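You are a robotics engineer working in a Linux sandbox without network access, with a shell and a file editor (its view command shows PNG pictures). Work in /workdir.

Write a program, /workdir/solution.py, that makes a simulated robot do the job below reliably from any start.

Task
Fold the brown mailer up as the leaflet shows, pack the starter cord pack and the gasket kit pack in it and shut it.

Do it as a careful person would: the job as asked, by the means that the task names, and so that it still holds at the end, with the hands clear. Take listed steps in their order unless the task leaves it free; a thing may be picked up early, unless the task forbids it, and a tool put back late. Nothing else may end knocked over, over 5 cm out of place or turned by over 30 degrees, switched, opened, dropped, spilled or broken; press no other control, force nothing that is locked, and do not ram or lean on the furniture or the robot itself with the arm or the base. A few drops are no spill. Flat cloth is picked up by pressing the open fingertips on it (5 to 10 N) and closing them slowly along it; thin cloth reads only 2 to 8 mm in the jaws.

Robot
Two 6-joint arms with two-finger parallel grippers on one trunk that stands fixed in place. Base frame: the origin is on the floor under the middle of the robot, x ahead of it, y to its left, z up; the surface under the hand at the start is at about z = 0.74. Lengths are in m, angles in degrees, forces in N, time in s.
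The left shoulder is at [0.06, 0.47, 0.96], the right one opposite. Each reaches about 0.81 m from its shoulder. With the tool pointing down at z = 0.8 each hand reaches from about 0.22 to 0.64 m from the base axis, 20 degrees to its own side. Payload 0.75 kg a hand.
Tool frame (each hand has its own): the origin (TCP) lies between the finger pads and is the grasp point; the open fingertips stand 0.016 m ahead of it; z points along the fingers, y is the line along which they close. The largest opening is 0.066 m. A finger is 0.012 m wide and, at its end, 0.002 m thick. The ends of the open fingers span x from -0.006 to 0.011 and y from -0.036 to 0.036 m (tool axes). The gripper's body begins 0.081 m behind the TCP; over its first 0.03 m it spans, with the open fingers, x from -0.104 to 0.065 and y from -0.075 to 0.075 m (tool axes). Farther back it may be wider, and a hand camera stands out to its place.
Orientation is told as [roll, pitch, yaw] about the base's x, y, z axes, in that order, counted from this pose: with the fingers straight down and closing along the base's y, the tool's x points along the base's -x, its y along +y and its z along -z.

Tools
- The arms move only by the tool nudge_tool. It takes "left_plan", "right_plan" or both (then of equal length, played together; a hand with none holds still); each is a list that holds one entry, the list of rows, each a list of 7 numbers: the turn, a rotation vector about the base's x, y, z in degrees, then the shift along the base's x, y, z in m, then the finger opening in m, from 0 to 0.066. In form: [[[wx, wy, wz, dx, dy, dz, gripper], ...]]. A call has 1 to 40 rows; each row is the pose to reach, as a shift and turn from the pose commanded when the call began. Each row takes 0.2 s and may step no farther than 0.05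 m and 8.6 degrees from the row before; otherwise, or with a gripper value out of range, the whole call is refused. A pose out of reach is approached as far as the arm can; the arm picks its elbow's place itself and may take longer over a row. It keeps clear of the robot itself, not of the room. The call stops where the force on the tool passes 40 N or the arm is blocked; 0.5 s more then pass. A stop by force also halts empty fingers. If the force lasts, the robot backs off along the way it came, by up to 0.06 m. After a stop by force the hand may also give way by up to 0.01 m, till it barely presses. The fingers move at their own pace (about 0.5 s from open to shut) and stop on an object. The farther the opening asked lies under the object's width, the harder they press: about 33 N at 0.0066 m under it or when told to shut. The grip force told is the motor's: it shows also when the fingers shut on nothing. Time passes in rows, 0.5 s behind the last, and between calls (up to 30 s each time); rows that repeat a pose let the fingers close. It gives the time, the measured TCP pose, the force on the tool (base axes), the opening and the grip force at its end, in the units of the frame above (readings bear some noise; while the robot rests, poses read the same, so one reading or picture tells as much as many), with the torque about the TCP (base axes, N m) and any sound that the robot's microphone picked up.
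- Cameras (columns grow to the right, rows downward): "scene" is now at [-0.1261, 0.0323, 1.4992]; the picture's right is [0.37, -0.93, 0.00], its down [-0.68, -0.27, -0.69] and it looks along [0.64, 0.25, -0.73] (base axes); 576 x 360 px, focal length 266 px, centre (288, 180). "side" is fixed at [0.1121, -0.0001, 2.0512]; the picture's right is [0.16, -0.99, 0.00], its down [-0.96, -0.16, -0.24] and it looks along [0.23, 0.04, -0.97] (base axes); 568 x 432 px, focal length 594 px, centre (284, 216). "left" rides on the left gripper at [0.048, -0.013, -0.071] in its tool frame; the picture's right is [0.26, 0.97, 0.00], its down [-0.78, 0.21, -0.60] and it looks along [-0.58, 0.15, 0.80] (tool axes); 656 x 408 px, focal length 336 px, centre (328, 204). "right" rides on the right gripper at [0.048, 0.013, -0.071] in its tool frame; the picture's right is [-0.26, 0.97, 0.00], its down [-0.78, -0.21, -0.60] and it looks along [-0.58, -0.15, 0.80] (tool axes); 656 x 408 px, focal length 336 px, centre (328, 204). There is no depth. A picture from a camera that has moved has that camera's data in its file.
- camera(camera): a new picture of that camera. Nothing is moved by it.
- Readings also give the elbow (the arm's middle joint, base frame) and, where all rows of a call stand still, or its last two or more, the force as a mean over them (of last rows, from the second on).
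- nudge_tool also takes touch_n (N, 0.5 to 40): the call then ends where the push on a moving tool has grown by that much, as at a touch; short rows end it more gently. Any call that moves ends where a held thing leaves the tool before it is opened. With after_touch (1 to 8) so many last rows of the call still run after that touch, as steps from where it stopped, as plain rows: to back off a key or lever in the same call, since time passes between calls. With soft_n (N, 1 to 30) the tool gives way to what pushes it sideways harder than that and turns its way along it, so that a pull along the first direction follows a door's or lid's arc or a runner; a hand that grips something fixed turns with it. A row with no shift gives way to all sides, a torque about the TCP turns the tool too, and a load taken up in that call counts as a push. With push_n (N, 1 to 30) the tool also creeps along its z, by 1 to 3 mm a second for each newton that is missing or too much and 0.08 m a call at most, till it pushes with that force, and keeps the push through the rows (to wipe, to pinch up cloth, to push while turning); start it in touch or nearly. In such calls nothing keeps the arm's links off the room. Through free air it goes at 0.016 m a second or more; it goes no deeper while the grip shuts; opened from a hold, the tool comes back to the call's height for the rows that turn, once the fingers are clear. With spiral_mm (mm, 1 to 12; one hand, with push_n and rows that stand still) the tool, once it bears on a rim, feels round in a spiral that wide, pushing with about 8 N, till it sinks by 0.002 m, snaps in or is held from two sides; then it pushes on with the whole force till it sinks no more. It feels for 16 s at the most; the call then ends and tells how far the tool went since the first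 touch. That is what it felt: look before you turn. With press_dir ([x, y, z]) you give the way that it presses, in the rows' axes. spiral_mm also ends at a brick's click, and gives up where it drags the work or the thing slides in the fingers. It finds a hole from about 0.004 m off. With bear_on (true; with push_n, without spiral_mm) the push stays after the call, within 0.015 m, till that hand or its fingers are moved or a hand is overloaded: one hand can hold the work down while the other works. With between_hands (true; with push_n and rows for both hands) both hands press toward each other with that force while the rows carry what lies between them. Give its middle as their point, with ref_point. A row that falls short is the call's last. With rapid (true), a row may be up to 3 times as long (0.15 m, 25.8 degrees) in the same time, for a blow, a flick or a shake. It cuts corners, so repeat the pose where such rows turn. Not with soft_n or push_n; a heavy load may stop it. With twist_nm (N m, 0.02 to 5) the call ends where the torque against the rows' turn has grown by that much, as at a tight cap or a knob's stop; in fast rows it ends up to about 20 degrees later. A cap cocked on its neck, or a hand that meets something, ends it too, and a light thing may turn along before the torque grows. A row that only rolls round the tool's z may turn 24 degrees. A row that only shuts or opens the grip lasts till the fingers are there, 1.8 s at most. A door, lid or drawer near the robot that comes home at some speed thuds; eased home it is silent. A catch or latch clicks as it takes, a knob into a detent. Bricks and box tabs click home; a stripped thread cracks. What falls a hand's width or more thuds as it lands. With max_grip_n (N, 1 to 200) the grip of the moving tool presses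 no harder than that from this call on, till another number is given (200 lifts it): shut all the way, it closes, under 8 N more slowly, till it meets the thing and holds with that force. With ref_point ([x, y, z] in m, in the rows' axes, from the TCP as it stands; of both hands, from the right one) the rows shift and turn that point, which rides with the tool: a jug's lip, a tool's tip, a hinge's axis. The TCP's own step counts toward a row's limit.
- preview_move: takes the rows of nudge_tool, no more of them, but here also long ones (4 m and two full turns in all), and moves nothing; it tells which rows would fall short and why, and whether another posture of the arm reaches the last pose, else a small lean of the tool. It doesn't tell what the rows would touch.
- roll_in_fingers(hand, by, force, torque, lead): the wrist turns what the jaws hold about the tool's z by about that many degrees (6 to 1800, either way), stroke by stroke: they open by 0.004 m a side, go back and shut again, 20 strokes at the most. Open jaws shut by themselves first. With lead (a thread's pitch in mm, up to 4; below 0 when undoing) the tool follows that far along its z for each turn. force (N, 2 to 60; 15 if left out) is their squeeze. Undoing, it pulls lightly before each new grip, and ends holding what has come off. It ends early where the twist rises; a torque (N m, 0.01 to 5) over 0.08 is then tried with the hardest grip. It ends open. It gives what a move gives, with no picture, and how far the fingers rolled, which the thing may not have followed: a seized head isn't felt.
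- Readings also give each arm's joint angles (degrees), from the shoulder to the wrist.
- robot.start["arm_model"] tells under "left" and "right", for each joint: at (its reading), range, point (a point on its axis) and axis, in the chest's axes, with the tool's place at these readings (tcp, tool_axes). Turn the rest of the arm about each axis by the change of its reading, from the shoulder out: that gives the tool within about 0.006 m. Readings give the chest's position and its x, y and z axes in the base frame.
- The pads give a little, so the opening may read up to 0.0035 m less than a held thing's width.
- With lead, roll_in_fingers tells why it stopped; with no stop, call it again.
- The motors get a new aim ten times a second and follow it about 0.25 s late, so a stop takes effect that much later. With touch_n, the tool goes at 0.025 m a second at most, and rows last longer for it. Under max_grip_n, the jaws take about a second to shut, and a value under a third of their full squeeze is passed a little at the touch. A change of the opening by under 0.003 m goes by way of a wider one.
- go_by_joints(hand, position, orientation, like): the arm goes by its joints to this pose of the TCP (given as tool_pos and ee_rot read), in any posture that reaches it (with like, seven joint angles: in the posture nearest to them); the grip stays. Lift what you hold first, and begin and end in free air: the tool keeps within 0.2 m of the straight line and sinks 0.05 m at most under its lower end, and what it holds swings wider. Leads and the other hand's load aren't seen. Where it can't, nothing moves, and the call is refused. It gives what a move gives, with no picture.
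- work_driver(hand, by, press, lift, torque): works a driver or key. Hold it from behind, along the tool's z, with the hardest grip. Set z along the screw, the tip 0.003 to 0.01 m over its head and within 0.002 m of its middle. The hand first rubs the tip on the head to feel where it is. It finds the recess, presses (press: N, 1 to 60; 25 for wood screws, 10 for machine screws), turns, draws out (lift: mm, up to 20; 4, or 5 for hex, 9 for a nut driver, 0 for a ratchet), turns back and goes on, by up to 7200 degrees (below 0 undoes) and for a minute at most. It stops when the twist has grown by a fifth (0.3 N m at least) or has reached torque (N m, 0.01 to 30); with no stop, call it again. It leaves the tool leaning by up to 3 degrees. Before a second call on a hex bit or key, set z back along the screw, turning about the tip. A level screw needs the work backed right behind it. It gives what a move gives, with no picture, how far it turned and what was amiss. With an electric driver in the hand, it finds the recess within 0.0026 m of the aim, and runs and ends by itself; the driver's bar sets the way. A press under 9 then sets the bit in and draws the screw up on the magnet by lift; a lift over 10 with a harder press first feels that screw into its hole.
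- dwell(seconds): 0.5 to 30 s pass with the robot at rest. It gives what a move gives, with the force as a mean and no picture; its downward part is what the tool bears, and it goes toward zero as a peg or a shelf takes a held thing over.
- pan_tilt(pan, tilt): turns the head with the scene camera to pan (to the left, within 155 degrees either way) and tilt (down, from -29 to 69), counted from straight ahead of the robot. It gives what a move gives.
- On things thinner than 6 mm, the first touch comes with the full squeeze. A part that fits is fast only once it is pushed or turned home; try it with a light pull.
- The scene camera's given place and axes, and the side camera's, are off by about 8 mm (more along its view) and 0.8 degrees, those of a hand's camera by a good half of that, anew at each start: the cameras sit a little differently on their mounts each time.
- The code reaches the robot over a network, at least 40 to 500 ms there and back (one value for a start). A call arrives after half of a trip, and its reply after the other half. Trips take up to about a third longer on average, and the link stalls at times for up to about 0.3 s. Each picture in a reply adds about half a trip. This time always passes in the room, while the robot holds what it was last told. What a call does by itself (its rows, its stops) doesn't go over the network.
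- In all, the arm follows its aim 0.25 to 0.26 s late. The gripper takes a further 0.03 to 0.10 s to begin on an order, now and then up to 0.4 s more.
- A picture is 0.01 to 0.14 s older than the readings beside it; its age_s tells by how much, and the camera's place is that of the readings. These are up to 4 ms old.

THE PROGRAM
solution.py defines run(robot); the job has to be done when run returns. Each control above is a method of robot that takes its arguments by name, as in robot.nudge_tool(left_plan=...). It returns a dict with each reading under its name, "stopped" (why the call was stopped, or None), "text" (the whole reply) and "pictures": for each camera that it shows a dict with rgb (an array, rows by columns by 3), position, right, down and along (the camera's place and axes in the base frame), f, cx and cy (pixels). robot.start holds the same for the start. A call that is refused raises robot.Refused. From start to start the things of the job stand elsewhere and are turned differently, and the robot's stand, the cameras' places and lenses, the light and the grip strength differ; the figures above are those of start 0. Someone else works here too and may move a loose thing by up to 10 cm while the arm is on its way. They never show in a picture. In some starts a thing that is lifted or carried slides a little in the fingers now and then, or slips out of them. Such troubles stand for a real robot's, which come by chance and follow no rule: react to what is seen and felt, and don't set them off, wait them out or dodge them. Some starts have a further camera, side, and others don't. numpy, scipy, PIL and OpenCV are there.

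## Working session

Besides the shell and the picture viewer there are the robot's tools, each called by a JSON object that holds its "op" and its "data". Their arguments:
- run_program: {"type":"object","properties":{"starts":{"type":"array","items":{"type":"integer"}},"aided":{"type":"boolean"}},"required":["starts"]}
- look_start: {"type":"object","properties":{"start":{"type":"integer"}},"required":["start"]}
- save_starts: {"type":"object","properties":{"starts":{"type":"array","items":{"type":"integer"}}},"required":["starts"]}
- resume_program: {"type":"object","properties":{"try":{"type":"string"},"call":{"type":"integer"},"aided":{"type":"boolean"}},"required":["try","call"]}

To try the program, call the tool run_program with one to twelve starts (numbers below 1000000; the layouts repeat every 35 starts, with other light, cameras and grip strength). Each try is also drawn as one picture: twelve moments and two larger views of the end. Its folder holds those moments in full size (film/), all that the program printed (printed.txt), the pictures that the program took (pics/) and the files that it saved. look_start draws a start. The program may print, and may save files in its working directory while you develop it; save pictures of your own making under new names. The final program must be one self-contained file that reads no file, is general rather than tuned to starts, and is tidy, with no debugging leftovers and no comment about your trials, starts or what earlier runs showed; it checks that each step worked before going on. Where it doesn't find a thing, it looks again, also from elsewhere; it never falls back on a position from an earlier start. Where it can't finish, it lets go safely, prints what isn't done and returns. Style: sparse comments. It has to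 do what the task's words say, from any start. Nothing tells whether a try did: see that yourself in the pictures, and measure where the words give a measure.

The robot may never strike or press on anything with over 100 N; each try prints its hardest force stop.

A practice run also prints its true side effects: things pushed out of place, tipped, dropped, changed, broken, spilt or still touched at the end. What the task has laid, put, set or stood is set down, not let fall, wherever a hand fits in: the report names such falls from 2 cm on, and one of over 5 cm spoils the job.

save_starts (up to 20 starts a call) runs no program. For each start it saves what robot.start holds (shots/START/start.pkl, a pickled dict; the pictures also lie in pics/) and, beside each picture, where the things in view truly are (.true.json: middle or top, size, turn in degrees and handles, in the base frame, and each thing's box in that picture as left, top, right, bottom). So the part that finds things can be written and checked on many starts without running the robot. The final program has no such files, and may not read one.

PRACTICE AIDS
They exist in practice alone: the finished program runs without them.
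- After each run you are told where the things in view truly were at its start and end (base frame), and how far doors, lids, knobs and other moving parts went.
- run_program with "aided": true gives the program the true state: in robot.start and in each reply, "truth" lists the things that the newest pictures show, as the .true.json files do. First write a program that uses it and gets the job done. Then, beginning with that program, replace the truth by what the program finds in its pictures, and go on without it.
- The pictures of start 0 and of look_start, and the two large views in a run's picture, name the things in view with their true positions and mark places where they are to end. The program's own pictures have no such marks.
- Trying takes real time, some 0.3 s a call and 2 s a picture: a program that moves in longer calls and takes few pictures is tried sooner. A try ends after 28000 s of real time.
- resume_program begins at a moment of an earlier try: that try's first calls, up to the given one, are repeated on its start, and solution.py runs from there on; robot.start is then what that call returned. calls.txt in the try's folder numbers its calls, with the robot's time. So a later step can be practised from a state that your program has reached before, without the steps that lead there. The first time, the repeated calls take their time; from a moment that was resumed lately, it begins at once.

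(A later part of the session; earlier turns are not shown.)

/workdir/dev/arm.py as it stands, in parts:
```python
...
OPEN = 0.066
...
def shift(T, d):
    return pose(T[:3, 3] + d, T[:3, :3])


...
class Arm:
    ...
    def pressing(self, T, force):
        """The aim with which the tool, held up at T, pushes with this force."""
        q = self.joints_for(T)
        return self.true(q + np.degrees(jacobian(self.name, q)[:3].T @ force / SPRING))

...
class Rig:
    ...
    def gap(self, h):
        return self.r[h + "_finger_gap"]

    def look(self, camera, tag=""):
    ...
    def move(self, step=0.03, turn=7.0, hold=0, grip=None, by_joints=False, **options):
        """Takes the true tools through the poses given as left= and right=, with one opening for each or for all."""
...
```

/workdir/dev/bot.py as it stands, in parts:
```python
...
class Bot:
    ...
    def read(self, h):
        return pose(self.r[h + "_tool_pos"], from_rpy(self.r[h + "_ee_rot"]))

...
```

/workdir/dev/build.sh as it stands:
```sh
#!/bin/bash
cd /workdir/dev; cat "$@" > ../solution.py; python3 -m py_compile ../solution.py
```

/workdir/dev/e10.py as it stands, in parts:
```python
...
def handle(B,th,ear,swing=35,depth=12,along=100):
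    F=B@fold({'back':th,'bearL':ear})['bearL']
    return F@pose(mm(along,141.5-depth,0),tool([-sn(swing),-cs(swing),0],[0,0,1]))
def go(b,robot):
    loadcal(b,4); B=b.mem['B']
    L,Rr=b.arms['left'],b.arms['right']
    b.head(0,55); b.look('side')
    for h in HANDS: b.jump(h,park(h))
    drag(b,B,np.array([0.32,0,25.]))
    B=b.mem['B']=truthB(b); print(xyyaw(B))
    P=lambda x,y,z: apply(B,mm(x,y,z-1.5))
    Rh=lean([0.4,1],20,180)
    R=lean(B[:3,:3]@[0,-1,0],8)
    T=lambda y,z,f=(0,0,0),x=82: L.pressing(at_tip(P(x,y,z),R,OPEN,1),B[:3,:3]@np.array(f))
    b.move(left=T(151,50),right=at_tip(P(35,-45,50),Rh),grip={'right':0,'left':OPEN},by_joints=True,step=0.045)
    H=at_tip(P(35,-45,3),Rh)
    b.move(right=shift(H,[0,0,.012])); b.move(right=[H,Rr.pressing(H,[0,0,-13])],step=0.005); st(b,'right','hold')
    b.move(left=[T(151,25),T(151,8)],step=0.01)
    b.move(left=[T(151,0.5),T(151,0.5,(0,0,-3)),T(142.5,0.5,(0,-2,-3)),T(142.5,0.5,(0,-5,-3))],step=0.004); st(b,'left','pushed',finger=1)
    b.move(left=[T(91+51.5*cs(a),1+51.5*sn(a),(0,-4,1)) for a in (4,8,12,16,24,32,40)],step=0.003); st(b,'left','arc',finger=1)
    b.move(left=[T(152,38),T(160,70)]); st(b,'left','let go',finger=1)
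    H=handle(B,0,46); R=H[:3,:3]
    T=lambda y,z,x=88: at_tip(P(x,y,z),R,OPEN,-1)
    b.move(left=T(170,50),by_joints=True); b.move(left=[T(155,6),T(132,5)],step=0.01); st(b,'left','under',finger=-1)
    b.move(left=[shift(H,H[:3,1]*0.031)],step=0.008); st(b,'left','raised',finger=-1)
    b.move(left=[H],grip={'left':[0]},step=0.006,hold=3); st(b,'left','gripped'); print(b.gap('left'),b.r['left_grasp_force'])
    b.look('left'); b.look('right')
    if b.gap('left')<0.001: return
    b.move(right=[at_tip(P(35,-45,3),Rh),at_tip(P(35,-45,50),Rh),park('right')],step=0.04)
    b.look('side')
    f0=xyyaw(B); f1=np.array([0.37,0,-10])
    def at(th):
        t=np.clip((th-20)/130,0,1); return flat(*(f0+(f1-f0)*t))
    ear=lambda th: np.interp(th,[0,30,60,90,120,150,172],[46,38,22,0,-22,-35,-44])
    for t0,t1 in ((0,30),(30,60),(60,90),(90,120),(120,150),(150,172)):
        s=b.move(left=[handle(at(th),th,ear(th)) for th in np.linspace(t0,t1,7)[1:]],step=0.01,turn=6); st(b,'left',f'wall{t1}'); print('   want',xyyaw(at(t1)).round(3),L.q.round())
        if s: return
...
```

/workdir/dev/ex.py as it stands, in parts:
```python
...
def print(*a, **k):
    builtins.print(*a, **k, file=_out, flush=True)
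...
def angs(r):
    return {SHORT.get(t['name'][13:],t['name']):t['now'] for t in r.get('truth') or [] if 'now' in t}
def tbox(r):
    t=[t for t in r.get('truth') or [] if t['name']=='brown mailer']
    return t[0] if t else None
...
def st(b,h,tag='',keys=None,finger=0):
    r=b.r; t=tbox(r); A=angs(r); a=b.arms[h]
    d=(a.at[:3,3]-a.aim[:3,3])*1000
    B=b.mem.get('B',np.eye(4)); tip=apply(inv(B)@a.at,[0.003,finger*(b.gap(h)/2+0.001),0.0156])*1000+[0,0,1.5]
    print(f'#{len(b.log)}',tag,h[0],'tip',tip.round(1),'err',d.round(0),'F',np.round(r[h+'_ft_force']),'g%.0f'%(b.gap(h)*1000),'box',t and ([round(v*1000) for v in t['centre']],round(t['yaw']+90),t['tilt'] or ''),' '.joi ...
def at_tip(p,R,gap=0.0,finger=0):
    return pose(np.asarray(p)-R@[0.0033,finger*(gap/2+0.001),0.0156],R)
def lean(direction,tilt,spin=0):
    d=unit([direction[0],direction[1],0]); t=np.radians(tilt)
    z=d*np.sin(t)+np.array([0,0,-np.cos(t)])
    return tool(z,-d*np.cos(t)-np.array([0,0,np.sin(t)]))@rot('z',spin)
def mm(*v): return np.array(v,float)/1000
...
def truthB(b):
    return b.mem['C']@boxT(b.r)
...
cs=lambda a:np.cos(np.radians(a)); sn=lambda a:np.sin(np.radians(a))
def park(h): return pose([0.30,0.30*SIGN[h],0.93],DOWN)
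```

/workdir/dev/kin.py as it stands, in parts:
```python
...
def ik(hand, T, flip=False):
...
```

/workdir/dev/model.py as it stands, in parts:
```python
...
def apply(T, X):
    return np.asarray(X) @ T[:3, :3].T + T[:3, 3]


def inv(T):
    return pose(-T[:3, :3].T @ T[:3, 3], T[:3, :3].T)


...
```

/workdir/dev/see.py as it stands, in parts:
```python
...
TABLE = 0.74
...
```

```bash
cd /workdir/dev; cat > prim.py <<'E'
UP=np.array([0,0,1.0])
def tip_of(b,h,finger=0):
    return apply(b.arms[h].at,[0.0033,finger*(b.gap(h)/2+0.001),0.0156])
def lift(b,h,E,d,r,to=40,tilt=8,spin=0):
    a=b.arms[h]; f=1 if spin==0 else -1
    R=lean(d,tilt,spin); E=np.r_[E[:2],TABLE+0.0003]
    T=lambda p,fi=0,fd=0: a.pressing(at_tip(p,R,OPEN,f),fi*d-fd*UP)
    o=E-0.008*d
    b.move(**{h:T(o+0.04*UP)},by_joints=True,grip={h:OPEN},step=0.045)
    b.move(**{h:T(o+0.008*UP)},step=0.012)
    b.move(**{h:[T(o),T(o,0,3),T(E,3,3.5),T(E,6,5)]},step=0.004); st(b,h,'pushed',finger=f)
    p=tip_of(b,h,f)
    b.move(**{h:[T(p+r*(1-cs(t))*d+r*sn(t)*UP,np.interp(t,[15,30],[5,0]),-0.5) for t in np.arange(3,to+1,4.)]},step=0.003); st(b,h,'arc',finger=f)
    p=tip_of(b,h,f)
    b.move(**{h:[T(p-0.03*d),T(p-0.035*d+0.03*UP)]},step=0.015); st(b,h,'off',finger=f)
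def hold(b,h,p,R,F=13):
    H=at_tip(p,R)
    b.move(**{h:shift(H,0.05*UP)},by_joints=True,grip={h:0},step=0.045)
    b.move(**{h:shift(H,0.012*UP)}); b.move(**{h:[H,b.arms[h].pressing(H,-F*UP)]},step=0.005); st(b,h,'hold')
    b.mem['held'+h]=H
def unhold(b,h):
    H=b.mem['held'+h]
    b.move(**{h:[H,shift(H,0.05*UP)]},step=0.03)
E
python3 - <<'E'
s=open('/workdir/dev/e10.py').read()
a=s.index("    Rh=lean("); c=s.index("    H=handle(B,0,46); R=")
s=s[:a]+'''    hold(b,'right',P(55,-45,3),lean([0.4,1],20,180))
    lift(b,'left',P(82,141.5,0),-B[:3,1],0.0515)
    B=b.mem['B']=truthB(b)
'''+s[c:]
s=s.replace("b.move(right=[at_tip(P(35,-45,3),Rh),at_tip(P(35,-45,50),Rh),park('right')],step=0.04)","unhold(b,'right'); b.move(right=park('right'),by_joints=True,step=0.045)")
open('/workdir/dev/e10.py','w').write(s)
E
./build.sh kin.py model.py see.py arm.py ex.py prim.py e10.py
```

```text
(no output)
```

{"op": "run_program", "data": {"starts": [4], "aided": true}}

```text
start 4: the program ran to its end; ended at 45 s after 23 calls; force stops 0; side effects: mailer is still touched; mailer back is still touched; picture: runs/022_start4/film.png
truly, at the start (base frame, m): brown mailer middle [0.304, -0.021, 0.741], turned -88.0 degrees; starter cord pack middle [0.364, 0.355, 0.749], turned -8.0 degrees; brown mailer inside top [0.308, -0.021, 0.743], turned -88.0 degrees; gasket kit pack middle [0.498, -0.245, 0.749], turned 27.0 degrees; brown mailer left back ear middle [0.386, 0.097, 0.741], turned to 0.0 degrees (shut 90.0, open 0.0); brown mailer left inner wall middle [0.296, 0.173, 0.741], turned to 0.0 degrees (shut 90.0, open 0.0); brown mailer left wall top middle [0.297, 0.139, 0.741], turned to 0.0 degrees (shut 90.0, open 0.0); brown mailer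 left outer wall middle [0.299, 0.104, 0.741], turned to -0.0 degrees (shut 90.0, open 0.0); brown mailer left lid wing middle [0.474, 0.091, 0.741], turned to 0.0 degrees (shut 90.0, open 0.0); brown mailer right outer wall middle [0.309, -0.146, 0.741], turned to -0.0 degrees (shut 90.0, open 0.0); brown mailer right front ear middle [0.222, -0.14, 0.741], turned to -0.0 degrees (shut 90.0, open 0.0); brown mailer left front ear middle [0.213, 0.09, 0.741], turned to -0.0 degrees (shut 90.0, open 0.0); brown mailer front wall middle [0.217, -0.025, 0.741], turned to 0.0 degrees (shut 90.0, open 0.0); brown mailer back wall middle [0.392, -0.017, 0.741], turned to -0.0 degrees (shut 90.0, open 0.0); brown mailer right wall top middle [0.311, -0.181, 0.741], turned to 0.0 degrees (shut 90.0, open 0.0); brown mailer right back ear middle [0.396, -0.132, 0.741], turned to 0.0 degrees (shut 90.0, open 0.0)
truly, at the end (base frame, m): brown mailer middle [0.319, -0.005, 0.742], turned -71.0 degrees; starter cord pack middle [0.364, 0.355, 0.749], turned -8.0 degrees; brown mailer inside top [0.323, -0.004, 0.743], turned -71.0 degrees; gasket kit pack middle [0.498, -0.245, 0.749], turned 27.0 degrees; brown mailer left back ear middle [0.364, 0.131, 0.742], turned to 0.3 degrees (shut 90.0, open 0.0); brown mailer back wall middle [0.403, 0.023, 0.741], turned to 0.0 degrees (shut 90.0, open 0.0); brown mailer right back ear middle [0.438, -0.086, 0.742], turned to 0.0 degrees (shut 90.0, open 0.0); brown mailer left lid wing middle [0.451, 0.151, 0.742], turned to 0.0 degrees (shut 90.0, open 0.0); brown mailer right outer wall middle [0.36, -0.124, 0.742], turned to 0.1 degrees (shut 90.0, open 0.0); brown mailer left outer wall middle [0.279, 0.113, 0.742], turned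 to 0.0 degrees (shut 90.0, open 0.0); brown mailer left wall top middle [0.268, 0.146, 0.742], turned to -0.0 degrees (shut 90.0, open 0.0); brown mailer right wall top middle [0.371, -0.157, 0.742], turned to -0.0 degrees (shut 90.0, open 0.0); brown mailer left inner wall middle [0.257, 0.178, 0.742], turned to -0.0 degrees (shut 90.0, open 0.0); brown mailer lid middle [0.484, 0.051, 0.742], turned to 0.0 degrees (shut 90.0, open 0.0); brown mailer right lid wing middle [0.519, -0.049, 0.742], turned to 0.1 degrees (shut 90.0, open 0.0); brown mailer front wall middle [0.236, -0.034, 0.742], turned to 0.0 degrees (shut 90.0, open 0.0)
truly, parts that move: brown mailer left back ear turns from 90 (shut) to 0 (open) degrees: 0 at the start, -0.1 to 0.6 on the way, 0.3 at the end; brown mailer left inner wall turns from 90 (shut) to 0 (open) degrees: 0 at the start, 0 to 0 on the way, -0 at the end; brown mailer left wall top turns from 90 (shut) to 0 (open) degrees: 0 at the start, 0 to 0 on the way, -0 at the end; brown mailer left outer wall turns from 90 (shut) to 0 (open) degrees: -0 at the start, -0 to -0 on the way, 0 at the end; brown mailer left lid wing turns from 90 (shut) to 0 (open) degrees: 0 at the start, 0 to 0 on the way, 0 at the end; brown mailer right outer wall turns from 90 (shut) to 0 (open) degrees: -0 at the start, -0 to 0.1 on the way, 0.1 at the end; brown mailer right front ear turns from 90 (shut) to 0 (open) degrees: -0 at the start, -0 to -0 on the way, 0 at the end; brown mailer left front ear turns from 90 (shut) to 0 (open) degrees: -0 at the start, -0 to -0 on the way, 0 at the end
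```

```bash
cd /workdir/runs; cat $(ls -d * | tail -1)/out.txt
```

```text
#7 pressed l tip [10.6 84.6  3.1] err [ 3. -5.  6.] F [ 7. -8.  8.] g0 box ([304, -21, 741], 2, '')  
#8 dragged l tip [ -7.3 106.3   3. ] err [ 4. -3.  5.] F [ 7. -8. -2.] g0 box ([318, -1, 741], 20, '')  
#8 dragged r tip [ 55.1 -54.8   2.8] err [1. 1. 6.] F [-12. -13.  14.] g0 box ([318, -1, 741], 20, '')  
[ 0.31956233 -0.00221909 19.4668577 ]
#12 hold r tip [ 53.  -45.5   2.3] err [ 8. 12. 20.] F [10. 14. 13.] g0 box ([318, -1, 742], 20, '')  
#15 pushed l tip [ 80.7 139.3   0.2] err [-2.  5.  0.] F [-13.  18.  13.] g66 box ([317, -2, 742], 20, '')  
#16 arc l tip [ 79.9 127.6  32.4] err [-1. -0. -1.] F [-2.  2. -6.] g66 box ([318, -4, 742], 20, '')  
#17 off l tip [ 79.3 163.1  61. ] err [-1.  0. -1.] F [ 8. -9. -5.] g66 box ([318, -4, 742], 20, '')  
#19 under l tip [ 90.1 140.1   5.1] err [ 0.  8. -0.] F [-18.  19.  13.] g66 box ([319, -5, 742], 19, '')  
#20 raised l tip [ 92.6 110.   17.7] err [-1.  0.  0.] F [-11.   4.   4.] g66 box ([319, -5, 742], 19, '')  
#21 gripped l tip [ 94.7 106.8  20.8] err [ 1. -0.  1.] F [ 3. -1.  2.] g0 box ([319, -5, 742], 19, '')  
0.0 21.0
```

```bash
cd /workdir/dev; cat > e12.py <<'E'
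def go(b,robot):
    B=b.mem['B']; h='left'; a=b.arms[h]; d=-B[:3,1]; r=0.0515
    R=lean(d,8)
    T=lambda p,fi=0,fd=0: a.pressing(at_tip(p,R,OPEN,1),fi*d-fd*UP)
    p=tip_of(b,h,1); b.look('left')
    for fi,fd,z in ((6,3,0),(5,1.5,0),(5,0,0),(5,0,1),(5,0,2),(5,0,3),(5,0,4),(5,0,5),(5,0,7),(5,0,9)):
        b.move(left=T(p+z*UP/1000,fi,fd),step=0.003); st(b,h,f'{fi} {fd} {z} ear {angs(b.r).get("bearL")}',finger=1)
E
./build.sh kin.py model.py see.py arm.py ex.py prim.py e12.py; echo "22 15" > resume.txt
```

```text
(no output)
```

{"op": "resume_program", "data": {"try": "022_start4", "call": 15, "aided": true}}

```text
start 4: the program ran to its end; ended at 36 s after 11 calls; force stops 0; side effects: mailer is still touched; mailer back is still touched; mailer left back ear is still touched; picture: runs/023_start4/film.png
truly, at the start (base frame, m): brown mailer middle [0.304, -0.021, 0.741], turned -88.0 degrees; starter cord pack middle [0.364, 0.355, 0.749], turned -8.0 degrees; brown mailer inside top [0.308, -0.021, 0.743], turned -88.0 degrees; gasket kit pack middle [0.498, -0.245, 0.749], turned 27.0 degrees; brown mailer left back ear middle [0.386, 0.097, 0.741], turned to 0.0 degrees (shut 90.0, open 0.0); brown mailer left inner wall middle [0.296, 0.173, 0.741], turned to 0.0 degrees (shut 90.0, open 0.0); brown mailer left wall top middle [0.297, 0.139, 0.741], turned to 0.0 degrees (shut 90.0, open 0.0); brown mailer left outer wall middle [0.299, 0.104, 0.741], turned to -0.0 degrees (shut 90.0, open 0.0); brown mailer left lid wing middle [0.474, 0.091, 0.741], turned to 0.0 degrees (shut 90.0, open 0.0); brown mailer right outer wall middle [0.309, -0.146, 0.741], turned to -0.0 degrees (shut 90.0, open 0.0); brown mailer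 right front ear middle [0.222, -0.14, 0.741], turned to -0.0 degrees (shut 90.0, open 0.0); brown mailer left front ear middle [0.213, 0.09, 0.741], turned to -0.0 degrees (shut 90.0, open 0.0); brown mailer front wall middle [0.217, -0.025, 0.741], turned to 0.0 degrees (shut 90.0, open 0.0); brown mailer back wall middle [0.392, -0.017, 0.741], turned to -0.0 degrees (shut 90.0, open 0.0); brown mailer right wall top middle [0.311, -0.181, 0.741], turned to 0.0 degrees (shut 90.0, open 0.0); brown mailer right back ear middle [0.396, -0.132, 0.741], turned to 0.0 degrees (shut 90.0, open 0.0)
truly, at the end (base frame, m): brown mailer middle [0.318, -0.005, 0.742], turned -70.0 degrees; starter cord pack middle [0.364, 0.355, 0.749], turned -8.0 degrees; brown mailer inside top [0.321, -0.003, 0.743], turned -70.0 degrees; gasket kit pack middle [0.498, -0.245, 0.749], turned 27.0 degrees; brown mailer left back ear middle [0.359, 0.133, 0.745], turned to 9.0 degrees (shut 90.0, open 0.0); brown mailer back wall middle [0.4, 0.026, 0.741], turned to 0.1 degrees (shut 90.0, open 0.0); brown mailer right back ear middle [0.439, -0.083, 0.742], turned to 0.1 degrees (shut 90.0, open 0.0); brown mailer right outer wall middle [0.361, -0.122, 0.742], turned to 0.0 degrees (shut 90.0, open 0.0); brown mailer left lid wing middle [0.445, 0.154, 0.742], turned to 0.1 degrees (shut 90.0, open 0.0); brown mailer left outer wall middle [0.274, 0.113, 0.742], turned to 0.1 degrees (shut 90.0, open 0.0); brown mailer left wall top middle [0.262, 0.145, 0.742], turned to -0.0 degrees (shut 90.0, open 0.0); brown mailer right wall top middle [0.373, -0.155, 0.742], turned to -0.0 degrees (shut 90.0, open 0.0); brown mailer left inner wall middle [0.25, 0.177, 0.742], turned to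 -0.0 degrees (shut 90.0, open 0.0); brown mailer right lid wing middle [0.518, -0.043, 0.742], turned to 0.0 degrees (shut 90.0, open 0.0); brown mailer lid middle [0.481, 0.056, 0.742], turned to -0.0 degrees (shut 90.0, open 0.0); brown mailer right inner wall middle [0.385, -0.187, 0.742], turned to -0.0 degrees (shut 90.0, open 0.0)
truly, parts that move: brown mailer left back ear turns from 90 (shut) to 0 (open) degrees: 0 at the start, 0 to 9 on the way, 9 at the end; brown mailer left inner wall turns from 90 (shut) to 0 (open) degrees: 0 at the start, 0 to 0 on the way, -0 at the end; brown mailer left wall top turns from 90 (shut) to 0 (open) degrees: 0 at the start, 0 to 0 on the way, -0 at the end; brown mailer left outer wall turns from 90 (shut) to 0 (open) degrees: -0 at the start, -0 to 0.1 on the way, 0.1 at the end; brown mailer left lid wing turns from 90 (shut) to 0 (open) degrees: 0 at the start, 0 to 0.1 on the way, 0.1 at the end; brown mailer right outer wall turns from 90 (shut) to 0 (open) degrees: -0 at the start, -0 to 0.1 on the way, 0 at the end; brown mailer right front ear turns from 90 (shut) to 0 (open) degrees: -0 at the start, -0 to -0 on the way, 0 at the end; brown mailer left front ear turns from 90 (shut) to 0 (open) degrees: -0 at the start, -0 to -0 on the way, 0 at the end
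```

```bash
cd /workdir/runs; cat $(ls -d * | tail -1)/out.txt; ls $(ls -d * | tail -1)/pics
```

```text
resumed 22 15 25.1 25.5
#17 6 3 0 ear 0.1 l tip [ 82.  139.1   0.4] err [-0.  7. -2.] F [-7. 13. -2.] g66 box ([317, -3, 742], 21, '')  
#18 5 1.5 0 ear 0.5 l tip [ 82.2 138.8   0.6] err [-0.  6. -2.] F [-5. 11. -3.] g66 box ([317, -4, 742], 21, '')  
#19 5 0 0 ear 0.8 l tip [ 82.1 138.5   0.8] err [-1.  7. -3.] F [-8. 15. -4.] g66 box ([317, -4, 742], 20, '') bearL=1 
#20 5 0 1 ear 1.4 l tip [ 82.2 138.1   1.7] err [-1.  7. -4.] F [-8. 15. -4.] g66 box ([317, -4, 742], 20, '') bearL=1 
#21 5 0 2 ear 1.8 l tip [ 82.6 137.9   2. ] err [-0.  7. -4.] F [-5. 12. -5.] g66 box ([317, -4, 742], 20, '') bearL=2 
#22 5 0 3 ear 2.1 l tip [ 82.7 137.7   2.2] err [-0.  7. -5.] F [-4. 11. -6.] g66 box ([317, -4, 742], 20, '') bearL=2 
#23 5 0 4 ear 2.5 l tip [ 82.8 137.7   2.5] err [ 0.  7. -6.] F [-5. 11. -6.] g66 box ([318, -4, 742], 20, '') bearL=2 
#24 5 0 5 ear 3.0 l tip [ 83.  137.5   2.9] err [ 0.  6. -6.] F [ 1.  6. -8.] g66 box ([318, -5, 742], 20, '') bearL=3 
#25 5 0 7 ear 6.1 l tip [ 82.9 137.1   5.9] err [ 0.  6. -5.] F [ 6.  0. -7.] g66 box ([318, -5, 742], 20, '') bearL=6 
#26 5 0 9 ear 8.9 l tip [ 82.9 137.1   8.2] err [ 0.  6. -5.] F [-1.  8. -7.] g66 box ([318, -5, 742], 20, '') bearL=9 
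021_left.json
021_left.png
```

```bash
cd /workdir/dev; cat > e12.py <<'E'
def go(b,robot):
    B=b.mem['B']; h='left'; a=b.arms[h]; d=-B[:3,1]; r=0.0515
    R=lean(d,8)
    T=lambda p,fi=0,fd=0: a.pressing(at_tip(p,R,OPEN,1),fi*d-fd*UP)
    p=tip_of(b,h,1)
    W=[T(p+r*(1-cs(t))*d+r*sn(t)*UP,np.interp(t,[15,30],[5,0]),-0.5) for t in np.arange(3,41,4.)]
    send=b.send
    def spy(rows,o):
        for r_ in rows[:8]: print((ik(h,r_[h][0])-q0).round(2))
        return send(rows,o)
    b.send=spy; q0=a.q.copy(); print((ik(h,a.cmd)-q0).round(2))
    b.move(left=W[:3],step=0.003); st(b,h,f'ear {angs(b.r).get("bearL")}',finger=1); print((a.q-q0).round(2))
E
./build.sh kin.py model.py see.py arm.py ex.py prim.py e12.py; echo "22 15" > resume.txt
```

```text
(no output)
```

{"op": "resume_program", "data": {"try": "022_start4", "call": 15, "aided": true}}

```text
start 4: the program ran to its end; ended at 27 s after 1 calls; force stops 0; side effects: mailer is still touched; mailer back is still touched; mailer left back ear is still touched; picture: runs/024_start4/film.png
truly, at the start (base frame, m): brown mailer middle [0.304, -0.021, 0.741], turned -88.0 degrees; starter cord pack middle [0.364, 0.355, 0.749], turned -8.0 degrees; brown mailer inside top [0.308, -0.021, 0.743], turned -88.0 degrees; gasket kit pack middle [0.498, -0.245, 0.749], turned 27.0 degrees; brown mailer left back ear middle [0.386, 0.097, 0.741], turned to 0.0 degrees (shut 90.0, open 0.0); brown mailer left inner wall middle [0.296, 0.173, 0.741], turned to 0.0 degrees (shut 90.0, open 0.0); brown mailer left wall top middle [0.297, 0.139, 0.741], turned to 0.0 degrees (shut 90.0, open 0.0); brown mailer left outer wall middle [0.299, 0.104, 0.741], turned to -0.0 degrees (shut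 90.0, open 0.0); brown mailer left lid wing middle [0.474, 0.091, 0.741], turned to 0.0 degrees (shut 90.0, open 0.0); brown mailer right outer wall middle [0.309, -0.146, 0.741], turned to -0.0 degrees (shut 90.0, open 0.0); brown mailer right front ear middle [0.222, -0.14, 0.741], turned to -0.0 degrees (shut 90.0, open 0.0); brown mailer left front ear middle [0.213, 0.09, 0.741], turned to -0.0 degrees (shut 90.0, open 0.0); brown mailer front wall middle [0.217, -0.025, 0.741], turned to 0.0 degrees (shut 90.0, open 0.0); brown mailer back wall middle [0.392, -0.017, 0.741], turned to -0.0 degrees (shut 90.0, open 0.0); brown mailer right wall top middle [0.311, -0.181, 0.741], turned to 0.0 degrees (shut 90.0, open 0.0); brown mailer right back ear middle [0.396, -0.132, 0.741], turned to 0.0 degrees (shut 90.0, open 0.0)
truly, at the end (base frame, m): brown mailer middle [0.317, -0.003, 0.741], turned -69.0 degrees; starter cord pack middle [0.364, 0.355, 0.749], turned -8.0 degrees; brown mailer inside top [0.32, -0.002, 0.743], turned -69.0 degrees; gasket kit pack middle [0.498, -0.245, 0.749], turned 27.0 degrees; brown mailer left back ear middle [0.357, 0.135, 0.745], turned to 7.3 degrees (shut 90.0, open 0.0); brown mailer back wall middle [0.399, 0.028, 0.741], turned to 0.0 degrees (shut 90.0, open 0.0); brown mailer right back ear middle [0.438, -0.08, 0.742], turned to 0.0 degrees (shut 90.0, open 0.0); brown mailer right outer wall middle [0.361, -0.12, 0.742], turned to 0.0 degrees (shut 90.0, open 0.0); brown mailer left lid wing middle [0.443, 0.157, 0.742], turned to 0.1 degrees (shut 90.0, open 0.0); brown mailer left outer wall middle [0.272, 0.114, 0.742], turned to 0.1 degrees (shut 90.0, open 0.0); brown mailer left wall top middle [0.26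, 0.146, 0.742], turned to -0.0 degrees (shut 90.0, open 0.0); brown mailer right wall top middle [0.373, -0.153, 0.742], turned to -0.0 degrees (shut 90.0, open 0.0); brown mailer left inner wall middle [0.248, 0.178, 0.742], turned to -0.0 degrees (shut 90.0, open 0.0); brown mailer right lid wing middle [0.517, -0.04, 0.742], turned to 0.0 degrees (shut 90.0, open 0.0); brown mailer lid middle [0.48, 0.059, 0.742], turned to -0.0 degrees (shut 90.0, open 0.0); brown mailer right inner wall middle [0.385, -0.185, 0.742], turned to -0.0 degrees (shut 90.0, open 0.0)
truly, parts that move: brown mailer left back ear turns from 90 (shut) to 0 (open) degrees: 0 at the start, 0 to 7.3 on the way, 7.3 at the end; brown mailer left inner wall turns from 90 (shut) to 0 (open) degrees: 0 at the start, 0 to 0 on the way, -0 at the end; brown mailer left wall top turns from 90 (shut) to 0 (open) degrees: 0 at the start, 0 to 0 on the way, -0 at the end; brown mailer left outer wall turns from 90 (shut) to 0 (open) degrees: -0 at the start, -0 to 0.1 on the way, 0.1 at the end; brown mailer left lid wing turns from 90 (shut) to 0 (open) degrees: 0 at the start, 0 to 0.1 on the way, 0.1 at the end; brown mailer right outer wall turns from 90 (shut) to 0 (open) degrees: -0 at the start, -0 to -0 on the way, 0 at the end; brown mailer right front ear turns from 90 (shut) to 0 (open) degrees: -0 at the start, -0 to -0 on the way, -0 at the end; brown mailer left front ear turns from 90 (shut) to 0 (open) degrees: -0 at the start, -0 to -0 on the way, -0 at the end
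```

```bash
cd /workdir/runs; cat $(ls -d * | tail -1)/out.txt
```

```text
resumed 22 15 25.1 25.5
[ 0.46  0.05 -1.1   0.75 -1.48 -0.12]
[ 0.5  -0.66 -1.17  0.73 -1.33 -0.43]
[ 0.55 -2.58 -1.24  0.64 -0.7   0.04]
[ 0.59 -2.87 -1.31  0.55 -0.55  0.2 ]
[ 0.6  -3.08 -1.35  0.41 -0.29  0.25]
[ 0.6  -3.3  -1.4   0.28 -0.03  0.3 ]
[ 0.62 -3.5  -1.47  0.23  0.24  0.36]
[ 0.63 -3.69 -1.55  0.2   0.51  0.43]
#16 ear 7.2 l tip [ 81.4 139.6   6.9] err [-2.  9. -8.] F [-3. 10. -7.] g66 box ([317, -3, 741], 21, '') bearL=7 
[-0.08 -0.62 -0.49  0.03  1.19  0.15]
```

View /workdir/runs/023_start4/pics/021_left.png

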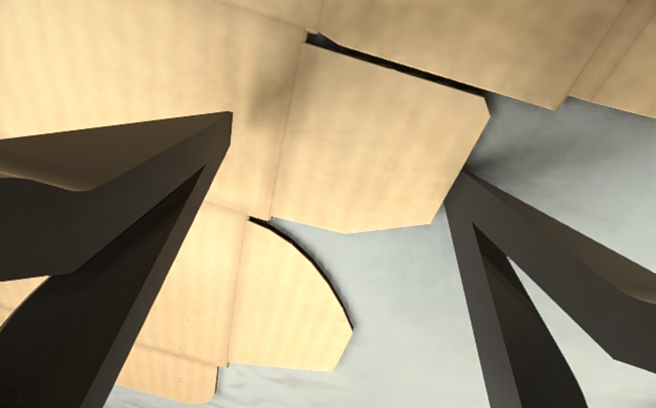

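```bash
cd /workdir/dev; cat > e12.py <<'E'
def go(b,robot):
    h='left'; a=b.arms[h]; r=0.0515
    b.move(left=shift(a.aim,[0,0.02,0.02]))
    for k in range(20):
        v=k%4
        b.look('side') if k==0 else None
        B=b.mem['B']=truthB(b); d=-B[:3,1]; R=lean(d,8)
        T=lambda p,fi=0,fd=0: a.pressing(at_tip(p,R,OPEN,1),fi*d-fd*UP)
        E=apply(B,mm(82,140.5,-1.2)); o=E-0.008*d
        b.move(left=[T(o+0.02*UP),T(o+0.006*UP)],step=0.012)
        f=(6,6,4.5,6)[v]
        b.move(**{h:[T(o),T(o,0,3),T(E,3,3.5),T(E,f,f-1)]},step=0.004)
        p=tip_of(b,h,1); p0=apply(inv(B),p)*1000
        W=[T(p+r*(1-cs(t))*d+r*sn(t)*UP,f-1,-0.5) for t in (3,7,11)]
        if v==1: b.move(left=W,step=0.001)
        elif v==3: b.move(left=T(p,5,0),step=0.003); b.move(left=W,step=0.003)
        else: b.move(left=W,step=0.003)
        print(k,v,p0.round(1),(apply(inv(B),tip_of(b,h,1))*1000).round(1),angs(b.r).get('bearL'),tbox(b.r)['centre'],tbox(b.r)['yaw'],b.r['stopped'] or '')
        if b.r['stopped']: return
        q=E+0.01*d+0.003*UP
        b.move(left=[T(o-0.005*d+0.014*UP),T(o+0.03*UP),T(q+0.025*UP),T(q+0.002*UP),T(q,0,4),T(q+0.02*UP)],step=0.012)
E
./build.sh kin.py model.py see.py arm.py ex.py prim.py e12.py; echo "22 15" > resume.txt
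```

```text
(no output)
```

{"op": "resume_program", "data": {"try": "022_start4", "call": 15, "aided": true}}

```text
start 4: the program ran to its end; ended at 235 s after 87 calls; force stops 0; side effects: mailer is still touched; mailer back is still touched; picture: runs/025_start4/film.png
truly, at the start (base frame, m): brown mailer middle [0.304, -0.021, 0.741], turned -88.0 degrees; starter cord pack middle [0.364, 0.355, 0.749], turned -8.0 degrees; brown mailer inside top [0.308, -0.021, 0.743], turned -88.0 degrees; gasket kit pack middle [0.498, -0.245, 0.749], turned 27.0 degrees; brown mailer left back ear middle [0.386, 0.097, 0.741], turned to 0.0 degrees (shut 90.0, open 0.0); brown mailer left inner wall middle [0.296, 0.173, 0.741], turned to 0.0 degrees (shut 90.0, open 0.0); brown mailer left wall top middle [0.297, 0.139, 0.741], turned to 0.0 degrees (shut 90.0, open 0.0); brown mailer left outer wall middle [0.299, 0.104, 0.741], turned to -0.0 degrees (shut 90.0, open 0.0); brown mailer left lid wing middle [0.474, 0.091, 0.741], turned to 0.0 degrees (shut 90.0, open 0.0); brown mailer right outer wall middle [0.309, -0.146, 0.741], turned to -0.0 degrees (shut 90.0, open 0.0); brown mailer right front ear middle [0.222, -0.14, 0.741], turned to -0.0 degrees (shut 90.0, open 0.0); brown mailer left front ear middle [0.213, 0.09, 0.741], turned to -0.0 degrees (shut 90.0, open 0.0); brown mailer front wall middle [0.217, -0.025, 0.741], turned to 0.0 degrees (shut 90.0, open 0.0); brown mailer back wall middle [0.392, -0.017, 0.741], turned to -0.0 degrees (shut 90.0, open 0.0); brown mailer right wall top middle [0.311, -0.181, 0.741], turned to 0.0 degrees (shut 90.0, open 0.0); brown mailer right back ear middle [0.396, -0.132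, 0.741], turned to 0.0 degrees (shut 90.0, open 0.0)
truly, at the end (base frame, m): brown mailer middle [0.325, -0.003, 0.741], turned -76.0 degrees; starter cord pack middle [0.364, 0.355, 0.749], turned -8.0 degrees; brown mailer inside top [0.328, -0.002, 0.743], turned -76.0 degrees; gasket kit pack middle [0.498, -0.245, 0.749], turned 27.0 degrees; brown mailer left back ear middle [0.38, 0.13, 0.742], turned to 0.0 degrees (shut 90.0, open 0.0); brown mailer back wall middle [0.41, 0.019, 0.741], turned to 0.0 degrees (shut 90.0, open 0.0); brown mailer right back ear middle [0.437, -0.093, 0.742], turned to 0.1 degrees (shut 90.0, open 0.0); brown mailer right outer wall middle [0.356, -0.124, 0.742], turned to 0.1 degrees (shut 90.0, open 0.0); brown mailer left outer wall middle [0.293, 0.118, 0.742], turned to 0.1 degrees (shut 90.0, open 0.0); brown mailer left lid wing middle [0.468, 0.142, 0.742], turned to 0.3 degrees (shut 90.0, open 0.0); brown mailer left wall top middle [0.285, 0.152, 0.742], turned to -0.0 degrees (shut 90.0, open 0.0); brown mailer right wall top middle [0.364, -0.158, 0.742], turned to -0.0 degrees (shut 90.0, open 0.0); brown mailer left inner wall middle [0.276, 0.185, 0.742], turned to -0.0 degrees (shut 90.0, open 0.0); brown mailer right lid wing middle [0.52, -0.062, 0.742], turned to 0.0 degrees (shut 90.0, open 0.0); brown mailer lid middle [0.493, 0.04, 0.742], turned to 0.0 degrees (shut 90.0, open 0.0); brown mailer right inner wall middle [0.373, -0.191, 0.742], turned to -0.0 degrees (shut 90.0, open 0.0)
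truly, parts that move: brown mailer left back ear turns from 90 (shut) to 0 (open) degrees: 0 at the start, 0 to 8.7 on the way, 0 at the end; brown mailer left inner wall turns from 90 (shut) to 0 (open) degrees: 0 at the start, 0 to 0 on the way, -0 at the end; brown mailer left wall top turns from 90 (shut) to 0 (open) degrees: 0 at the start, 0 to 0 on the way, -0 at the end; brown mailer left outer wall turns from 90 (shut) to 0 (open) degrees: -0 at the start, -0 to 0.2 on the way, 0.1 at the end; brown mailer left lid wing turns from 90 (shut) to 0 (open) degrees: 0 at the start, 0 to 0.3 on the way, 0.3 at the end; brown mailer right outer wall turns from 90 (shut) to 0 (open) degrees: -0 at the start, -0 to 0.1 on the way, 0.1 at the end; brown mailer right front ear turns from 90 (shut) to 0 (open) degrees: -0 at the start, -0 to -0 on the way, -0 at the end; brown mailer left front ear turns from 90 (shut) to 0 (open) degrees: -0 at the start, -0 to -0 on the way, -0 at the end
```

```bash
cd /workdir/runs; cat $(ls -d * | tail -1)/out.txt
```

```text
resumed 22 15 25.1 25.5
0 0 [ 82.5 139.9  -1.1] [ 83.  138.8   4.5] 6.5 [0.317, -0.003, 0.742] -69.0 
1 1 [ 81.4 140.6  -1.4] [ 81.8 139.5   4.6] 6.4 [0.317, -0.004, 0.742] -70.0 
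2 2 [ 82.5 141.   -1.2] [ 83.  140.3   5.8] 7.9 [0.317, -0.005, 0.742] -70.0 
3 3 [ 81.6 141.   -1.3] [ 83.2 139.6   4.3] 6.3 [0.318, -0.005, 0.742] -70.0 
4 0 [ 82.3 139.9  -1.4] [ 82.2 139.7   3.1] 4.8 [0.318, -0.005, 0.742] -71.0 
5 1 [ 82.3 141.2  -1.1] [ 84.3 140.1   6.3] 8.5 [0.319, -0.005, 0.742] -71.0 
6 2 [ 81.5 140.4  -1.3] [ 81.8 140.1   4.6] 6.6 [0.319, -0.005, 0.741] -71.0 
7 3 [ 81.2 140.4  -1.4] [ 83.  139.    4.2] 6.0 [0.32, -0.005, 0.742] -72.0 
8 0 [ 81.8 140.3  -1.2] [ 82.2 140.1   4.5] 6.3 [0.321, -0.005, 0.742] -72.0 
9 1 [ 81.4 140.1  -1.2] [ 82.  140.1   4.5] 6.4 [0.321, -0.005, 0.742] -72.0 
10 2 [ 81.9 140.5  -1.4] [ 82.5 139.9   5.2] 7.0 [0.321, -0.005, 0.741] -73.0 
11 3 [ 81.3 141.3  -1.3] [ 83.3 140.6   5.2] 7.0 [0.322, -0.005, 0.742] -73.0 
12 0 [ 81.5 141.   -1.2] [ 81.4 140.8   4. ] 6.0 [0.322, -0.005, 0.742] -73.0 
13 1 [ 81.6 141.1  -1.2] [ 84.2 139.8   4.5] 6.3 [0.323, -0.005, 0.742] -74.0 
14 2 [ 82.  141.6  -1. ] [ 83.3 140.8   6.7] 8.6 [0.323, -0.004, 0.742] -74.0 
15 3 [ 82.1 140.1  -1.3] [ 82.6 139.6   3.6] 5.5 [0.323, -0.004, 0.742] -74.0 
16 0 [ 82.3 140.2  -1.1] [ 82.9 139.8   3.9] 6.0 [0.324, -0.004, 0.742] -75.0 
17 1 [ 82.4 141.3  -1.5] [ 83.7 140.9   3.7] 5.6 [0.324, -0.004, 0.742] -75.0 
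18 2 [ 81.6 141.4  -1.2] [ 81.8 140.8   4.4] 6.2 [0.324, -0.003, 0.742] -75.0 
19 3 [ 81.5 140.1  -1.2] [ 82.  139.8   3.9] 5.7 [0.325, -0.003, 0.742] -76.0 
```

```bash
cd /workdir/dev; python3 - <<'E'
s=open('/workdir/dev/e10.py').read()
a=s.index("def go("); c=s.index("    B=b.mem['B']=truthB(b)\n    H=")
s=s[:a]+'''def go(b,robot):
    L,Rr=b.arms['left'],b.arms['right']
    B=b.mem['B']; h='left'; a=b.arms[h]; d=-B[:3,1]; r=0.0515
    P=lambda x,y,z: apply(B,mm(x,y,z-1.5))
    R=lean(d,8); f=1
    T=lambda p,fi=0,fd=0: a.pressing(at_tip(p,R,OPEN,1),fi*d-fd*UP)
    p=tip_of(b,h,f)
    b.move(**{h:[T(p+r*(1-cs(t))*d+r*sn(t)*UP,np.interp(t,[15,30],[5,0]),-0.5) for t in np.arange(3,41,4.)]},step=0.003); st(b,h,'arc',finger=f)
    p=tip_of(b,h,f)
    b.move(**{h:[T(p-0.03*d),T(p-0.035*d+0.03*UP)]},step=0.015); st(b,h,'off',finger=f)
'''+s[c:]
open('/workdir/dev/e12.py','w').write(s)
E
./build.sh kin.py model.py see.py arm.py ex.py prim.py e12.py; echo "22 15" > resume.txt
```

```text
(no output)
```

{"op": "resume_program", "data": {"try": "022_start4", "call": 15, "aided": true}}

```text
start 4: the program ran to its end; ended at 45 s after 8 calls; force stops 0; side effects: mailer is still touched; mailer back is still touched; picture: runs/026_start4/film.png
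truly, at the start (base frame, m): brown mailer middle [0.304, -0.021, 0.741], turned -88.0 degrees; starter cord pack middle [0.364, 0.355, 0.749], turned -8.0 degrees; brown mailer inside top [0.308, -0.021, 0.743], turned -88.0 degrees; gasket kit pack middle [0.498, -0.245, 0.749], turned 27.0 degrees; brown mailer left back ear middle [0.386, 0.097, 0.741], turned to 0.0 degrees (shut 90.0, open 0.0); brown mailer left inner wall middle [0.296, 0.173, 0.741], turned to 0.0 degrees (shut 90.0, open 0.0); brown mailer left wall top middle [0.297, 0.139, 0.741], turned to 0.0 degrees (shut 90.0, open 0.0); brown mailer left outer wall middle [0.299, 0.104, 0.741], turned to -0.0 degrees (shut 90.0, open 0.0); brown mailer left lid wing middle [0.474, 0.091, 0.741], turned to 0.0 degrees (shut 90.0, open 0.0); brown mailer right outer wall middle [0.309, -0.146, 0.741], turned to -0.0 degrees (shut 90.0, open 0.0); brown mailer right front ear middle [0.222, -0.14, 0.741], turned to -0.0 degrees (shut 90.0, open 0.0); brown mailer left front ear middle [0.213, 0.09, 0.741], turned to -0.0 degrees (shut 90.0, open 0.0); brown mailer front wall middle [0.217, -0.025, 0.741], turned to 0.0 degrees (shut 90.0, open 0.0); brown mailer back wall middle [0.392, -0.017, 0.741], turned to -0.0 degrees (shut 90.0, open 0.0); brown mailer right wall top middle [0.311, -0.181, 0.741], turned to 0.0 degrees (shut 90.0, open 0.0); brown mailer right back ear middle [0.396, -0.132, 0.741], turned to 0.0 degrees (shut 90.0, open 0.0)
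truly, at the end (base frame, m): brown mailer middle [0.325, -0.005, 0.742], turned -76.0 degrees; starter cord pack middle [0.364, 0.355, 0.749], turned -8.0 degrees; brown mailer inside top [0.329, -0.004, 0.743], turned -76.0 degrees; gasket kit pack middle [0.498, -0.245, 0.749], turned 27.0 degrees; brown mailer left back ear middle [0.381, 0.127, 0.742], turned to 2.0 degrees (shut 90.0, open 0.0); brown mailer back wall middle [0.411, 0.016, 0.741], turned to 0.0 degrees (shut 90.0, open 0.0); brown mailer right back ear middle [0.438, -0.096, 0.742], turned to 0.1 degrees (shut 90.0, open 0.0); brown mailer left outer wall middle [0.295, 0.116, 0.742], turned to 0.6 degrees (shut 90.0, open 0.0); brown mailer left wall top middle [0.286, 0.15, 0.742], turned to -0.1 degrees (shut 90.0, open 0.0); brown mailer right outer wall middle [0.356, -0.127, 0.742], turned to 0.4 degrees (shut 90.0, open 0.0); brown mailer left inner wall middle [0.278, 0.183, 0.743], turned to -0.0 degrees (shut 90.0, open 0.0); brown mailer left lid wing middle [0.469, 0.139, 0.742], turned to 0.2 degrees (shut 90.0, open 0.0); brown mailer right wall top middle [0.365, -0.16, 0.742], turned to -0.0 degrees (shut 90.0, open 0.0); brown mailer lid middle [0.495, 0.037, 0.742], turned to 0.0 degrees (shut 90.0, open 0.0); brown mailer right lid wing middle [0.521, -0.065, 0.742], turned to 0.1 degrees (shut 90.0, open 0.0); brown mailer front wall middle [0.24, -0.027, 0.742], turned to 0.1 degrees (shut 90.0, open 0.0)
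truly, parts that move: brown mailer left back ear turns from 90 (shut) to 0 (open) degrees: 0 at the start, 0 to 2.1 on the way, 2 at the end; brown mailer left inner wall turns from 90 (shut) to 0 (open) degrees: 0 at the start, 0 to 0 on the way, -0 at the end; brown mailer left wall top turns from 90 (shut) to 0 (open) degrees: 0 at the start, -0.1 to 0 on the way, -0.1 at the end; brown mailer left outer wall turns from 90 (shut) to 0 (open) degrees: -0 at the start, -0 to 0.6 on the way, 0.6 at the end; brown mailer left lid wing turns from 90 (shut) to 0 (open) degrees: 0 at the start, 0 to 0.2 on the way, 0.2 at the end; brown mailer right outer wall turns from 90 (shut) to 0 (open) degrees: -0 at the start, -0 to 0.4 on the way, 0.4 at the end; brown mailer right front ear turns from 90 (shut) to 0 (open) degrees: -0 at the start, -0 to -0 on the way, -0 at the end; brown mailer left front ear turns from 90 (shut) to 0 (open) degrees: -0 at the start, -0 to -0 on the way, -0 at the end
```

```bash
cd /workdir/runs; cat $(ls -d * | tail -1)/out.txt
```

```text
resumed 22 15 25.1 25.5
#16 arc l tip [ 80.  129.3  32.7] err [-1.  0. -1.] F [-0.  2. -6.] g65 box ([317, -3, 742], 21, '') bearL=2 
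#17 off l tip [ 79.3 165.1  61.6] err [-1.  1. -1.] F [ 7. -8. -5.] g65 box ([317, -3, 742], 21, '') bearL=2 
#19 under l tip [ 91.1 140.1   3.6] err [ 1.  8. -2.] F [-14.  16.   8.] g66 box ([318, -4, 742], 20, '')  
#20 raised l tip [ 92.2 111.9  14. ] err [-2.  2. -4.] F [-9.  4.  3.] g66 box ([326, -5, 742], 14, '') bearL=2 
#21 gripped l tip [ 94.4 106.7  19.9] err [ 1. -0.  0.] F [ 1. -2.  2.] g0 box ([325, -5, 742], 14, '') bearL=2 
0.0 20.4
```

```bash
cd /workdir/dev; cat > e13.py <<'E'
def go(b,robot):
    B=b.mem['B']; h='left'; a=b.arms[h]; d=-B[:3,1]; r=0.0515
    R=lean(d,8); f=1
    T=lambda p,fi=0,fd=0: a.pressing(at_tip(p,R,OPEN,1),fi*d-fd*UP)
    p=tip_of(b,h,f)
    for ts in ((3,7,11,15),(19,),(23,),(27,),(31,),(35,)):
        b.move(**{h:[T(p+r*(1-cs(t))*d+r*sn(t)*UP,np.interp(t,[15,30],[5,0]),-0.5) for t in ts]},step=0.003); st(b,h,f'arc{ts[-1]}',finger=f)
E
./build.sh kin.py model.py see.py arm.py ex.py prim.py e13.py; echo "22 15" > resume.txt
```

```text
(no output)
```

{"op": "resume_program", "data": {"try": "022_start4", "call": 15, "aided": true}}

```text
start 4: the program ran to its end; ended at 33 s after 6 calls; force stops 0; side effects: mailer is still touched; picture: runs/027_start4/film.png
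truly, at the start (base frame, m): brown mailer middle [0.304, -0.021, 0.741], turned -88.0 degrees; starter cord pack middle [0.364, 0.355, 0.749], turned -8.0 degrees; brown mailer inside top [0.308, -0.021, 0.743], turned -88.0 degrees; gasket kit pack middle [0.498, -0.245, 0.749], turned 27.0 degrees; brown mailer left back ear middle [0.386, 0.097, 0.741], turned to 0.0 degrees (shut 90.0, open 0.0); brown mailer left inner wall middle [0.296, 0.173, 0.741], turned to 0.0 degrees (shut 90.0, open 0.0); brown mailer left wall top middle [0.297, 0.139, 0.741], turned to 0.0 degrees (shut 90.0, open 0.0); brown mailer left outer wall middle [0.299, 0.104, 0.741], turned to -0.0 degrees (shut 90.0, open 0.0); brown mailer left lid wing middle [0.474, 0.091, 0.741], turned to 0.0 degrees (shut 90.0, open 0.0); brown mailer right outer wall middle [0.309, -0.146, 0.741], turned to -0.0 degrees (shut 90.0, open 0.0); brown mailer right front ear middle [0.222, -0.14, 0.741], turned to -0.0 degrees (shut 90.0, open 0.0); brown mailer left front ear middle [0.213, 0.09, 0.741], turned to -0.0 degrees (shut 90.0, open 0.0); brown mailer front wall middle [0.217, -0.025, 0.741], turned to 0.0 degrees (shut 90.0, open 0.0); brown mailer back wall middle [0.392, -0.017, 0.741], turned to -0.0 degrees (shut 90.0, open 0.0); brown mailer right wall top middle [0.311, -0.181, 0.741], turned to 0.0 degrees (shut 90.0, open 0.0); brown mailer right back ear middle [0.396, -0.132, 0.741], turned to 0.0 degrees (shut 90.0, open 0.0)
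truly, at the end (base frame, m): brown mailer middle [0.317, -0.003, 0.742], turned -69.0 degrees; starter cord pack middle [0.364, 0.355, 0.749], turned -8.0 degrees; brown mailer inside top [0.32, -0.002, 0.743], turned -69.0 degrees; gasket kit pack middle [0.498, -0.245, 0.749], turned 27.0 degrees; brown mailer left back ear middle [0.357, 0.135, 0.743], turned to 4.2 degrees (shut 90.0, open 0.0); brown mailer back wall middle [0.399, 0.028, 0.741], turned to 0.0 degrees (shut 90.0, open 0.0); brown mailer right back ear middle [0.438, -0.08, 0.742], turned to 0.0 degrees (shut 90.0, open 0.0); brown mailer right outer wall middle [0.361, -0.12, 0.742], turned to 0.0 degrees (shut 90.0, open 0.0); brown mailer left lid wing middle [0.443, 0.157, 0.742], turned to 0.1 degrees (shut 90.0, open 0.0); brown mailer left outer wall middle [0.273, 0.114, 0.742], turned to 0.1 degrees (shut 90.0, open 0.0); brown mailer left wall top middle [0.26, 0.146, 0.742], turned to -0.0 degrees (shut 90.0, open 0.0); brown mailer right wall top middle [0.373, -0.153, 0.742], turned to -0.0 degrees (shut 90.0, open 0.0); brown mailer right lid wing middle [0.517, -0.04, 0.742], turned to 0.0 degrees (shut 90.0, open 0.0); brown mailer lid middle [0.48, 0.058, 0.742], turned to -0.0 degrees (shut 90.0, open 0.0); brown mailer left inner wall middle [0.248, 0.178, 0.742], turned to -0.0 degrees (shut 90.0, open 0.0); brown mailer right inner wall middle [0.385, -0.185, 0.742], turned to -0.0 degrees (shut 90.0, open 0.0)
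truly, parts that move: brown mailer left back ear turns from 90 (shut) to 0 (open) degrees: 0 at the start, 0 to 19.2 on the way, 4.2 at the end; brown mailer left inner wall turns from 90 (shut) to 0 (open) degrees: 0 at the start, 0 to 0 on the way, -0 at the end; brown mailer left wall top turns from 90 (shut) to 0 (open) degrees: 0 at the start, 0 to 0 on the way, -0 at the end; brown mailer left outer wall turns from 90 (shut) to 0 (open) degrees: -0 at the start, -0 to 0.1 on the way, 0.1 at the end; brown mailer left lid wing turns from 90 (shut) to 0 (open) degrees: 0 at the start, 0 to 0.1 on the way, 0.1 at the end; brown mailer right outer wall turns from 90 (shut) to 0 (open) degrees: -0 at the start, -0 to -0 on the way, 0 at the end; brown mailer right front ear turns from 90 (shut) to 0 (open) degrees: -0 at the start, -0 to -0 on the way, -0 at the end; brown mailer left front ear turns from 90 (shut) to 0 (open) degrees: -0 at the start, -0 to -0 on the way, -0 at the end
```

```bash
cd /workdir/runs; cat $(ls -d * | tail -1)/out.txt
```

```text
resumed 22 15 25.1 25.5
#16 arc15 l tip [ 81.5 139.1   9.8] err [-2.  9. -9.] F [-3. 11. -7.] g66 box ([317, -3, 742], 21, '') bearL=11 
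#17 arc19 l tip [ 81.6 138.5  12.5] err [-1.  7. -8.] F [-2.  8. -7.] g66 box ([317, -3, 742], 21, '') bearL=14 
#18 arc23 l tip [ 81.6 137.   17.3] err [-1.  5. -6.] F [-2.  7. -7.] g66 box ([317, -3, 742], 21, '') bearL=19 
#19 arc27 l tip [ 80.1 132.9  22.6] err [-1. -0. -3.] F [-2.  2. -7.] g65 box ([317, -3, 742], 21, '') bearL=4 
#20 arc31 l tip [ 80.9 132.5  27.4] err [ 0. -0. -0.] F [-2.  2. -6.] g65 box ([317, -3, 742], 21, '') bearL=4 
#21 arc35 l tip [ 80.  130.5  29.3] err [-1. -1. -1.] F [-1.  3. -7.] g65 box ([317, -3, 742], 21, '') bearL=4 
```

```bash
cd /workdir/dev; python3 - <<'E'
s=open('prim.py').read()
a=s.index("    b.move(**{h:[T(p+r*"); c=s.index("def hold")
s=s[:a]+'''    b.move(**{h:[T(p+r*(1-cs(t))*d+r*sn(t)*UP,5*cs(t),5*sn(t)-0.5) for t in np.arange(3,to+1,4.)]},step=0.003); st(b,h,'arc',finger=f)
    p=tip_of(b,h,f)
    b.move(**{h:[T(p+0.02*UP-0.015*d),T(p-0.035*d+0.03*UP)]},step=0.015); st(b,h,'off',finger=f)
'''+s[c:]
s=s.replace("to=40","to=55")
open('prim.py','w').write(s)
s=open('e12.py').read()
s=s.replace("np.interp(t,[15,30],[5,0]),-0.5) for t in np.arange(3,41,4.)","5*cs(t),5*sn(t)-0.5) for t in np.arange(3,56,4.)").replace("[T(p-0.03*d),T(p-0.035*d+0.03*UP)]","[T(p+0.02*UP-0.015*d),T(p-0.035*d+0.03*UP)]")
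open('e12.py','w').write(s)
E
./build.sh kin.py model.py see.py arm.py ex.py prim.py e12.py; echo "22 15" > resume.txt
```

```text
(no output)
```

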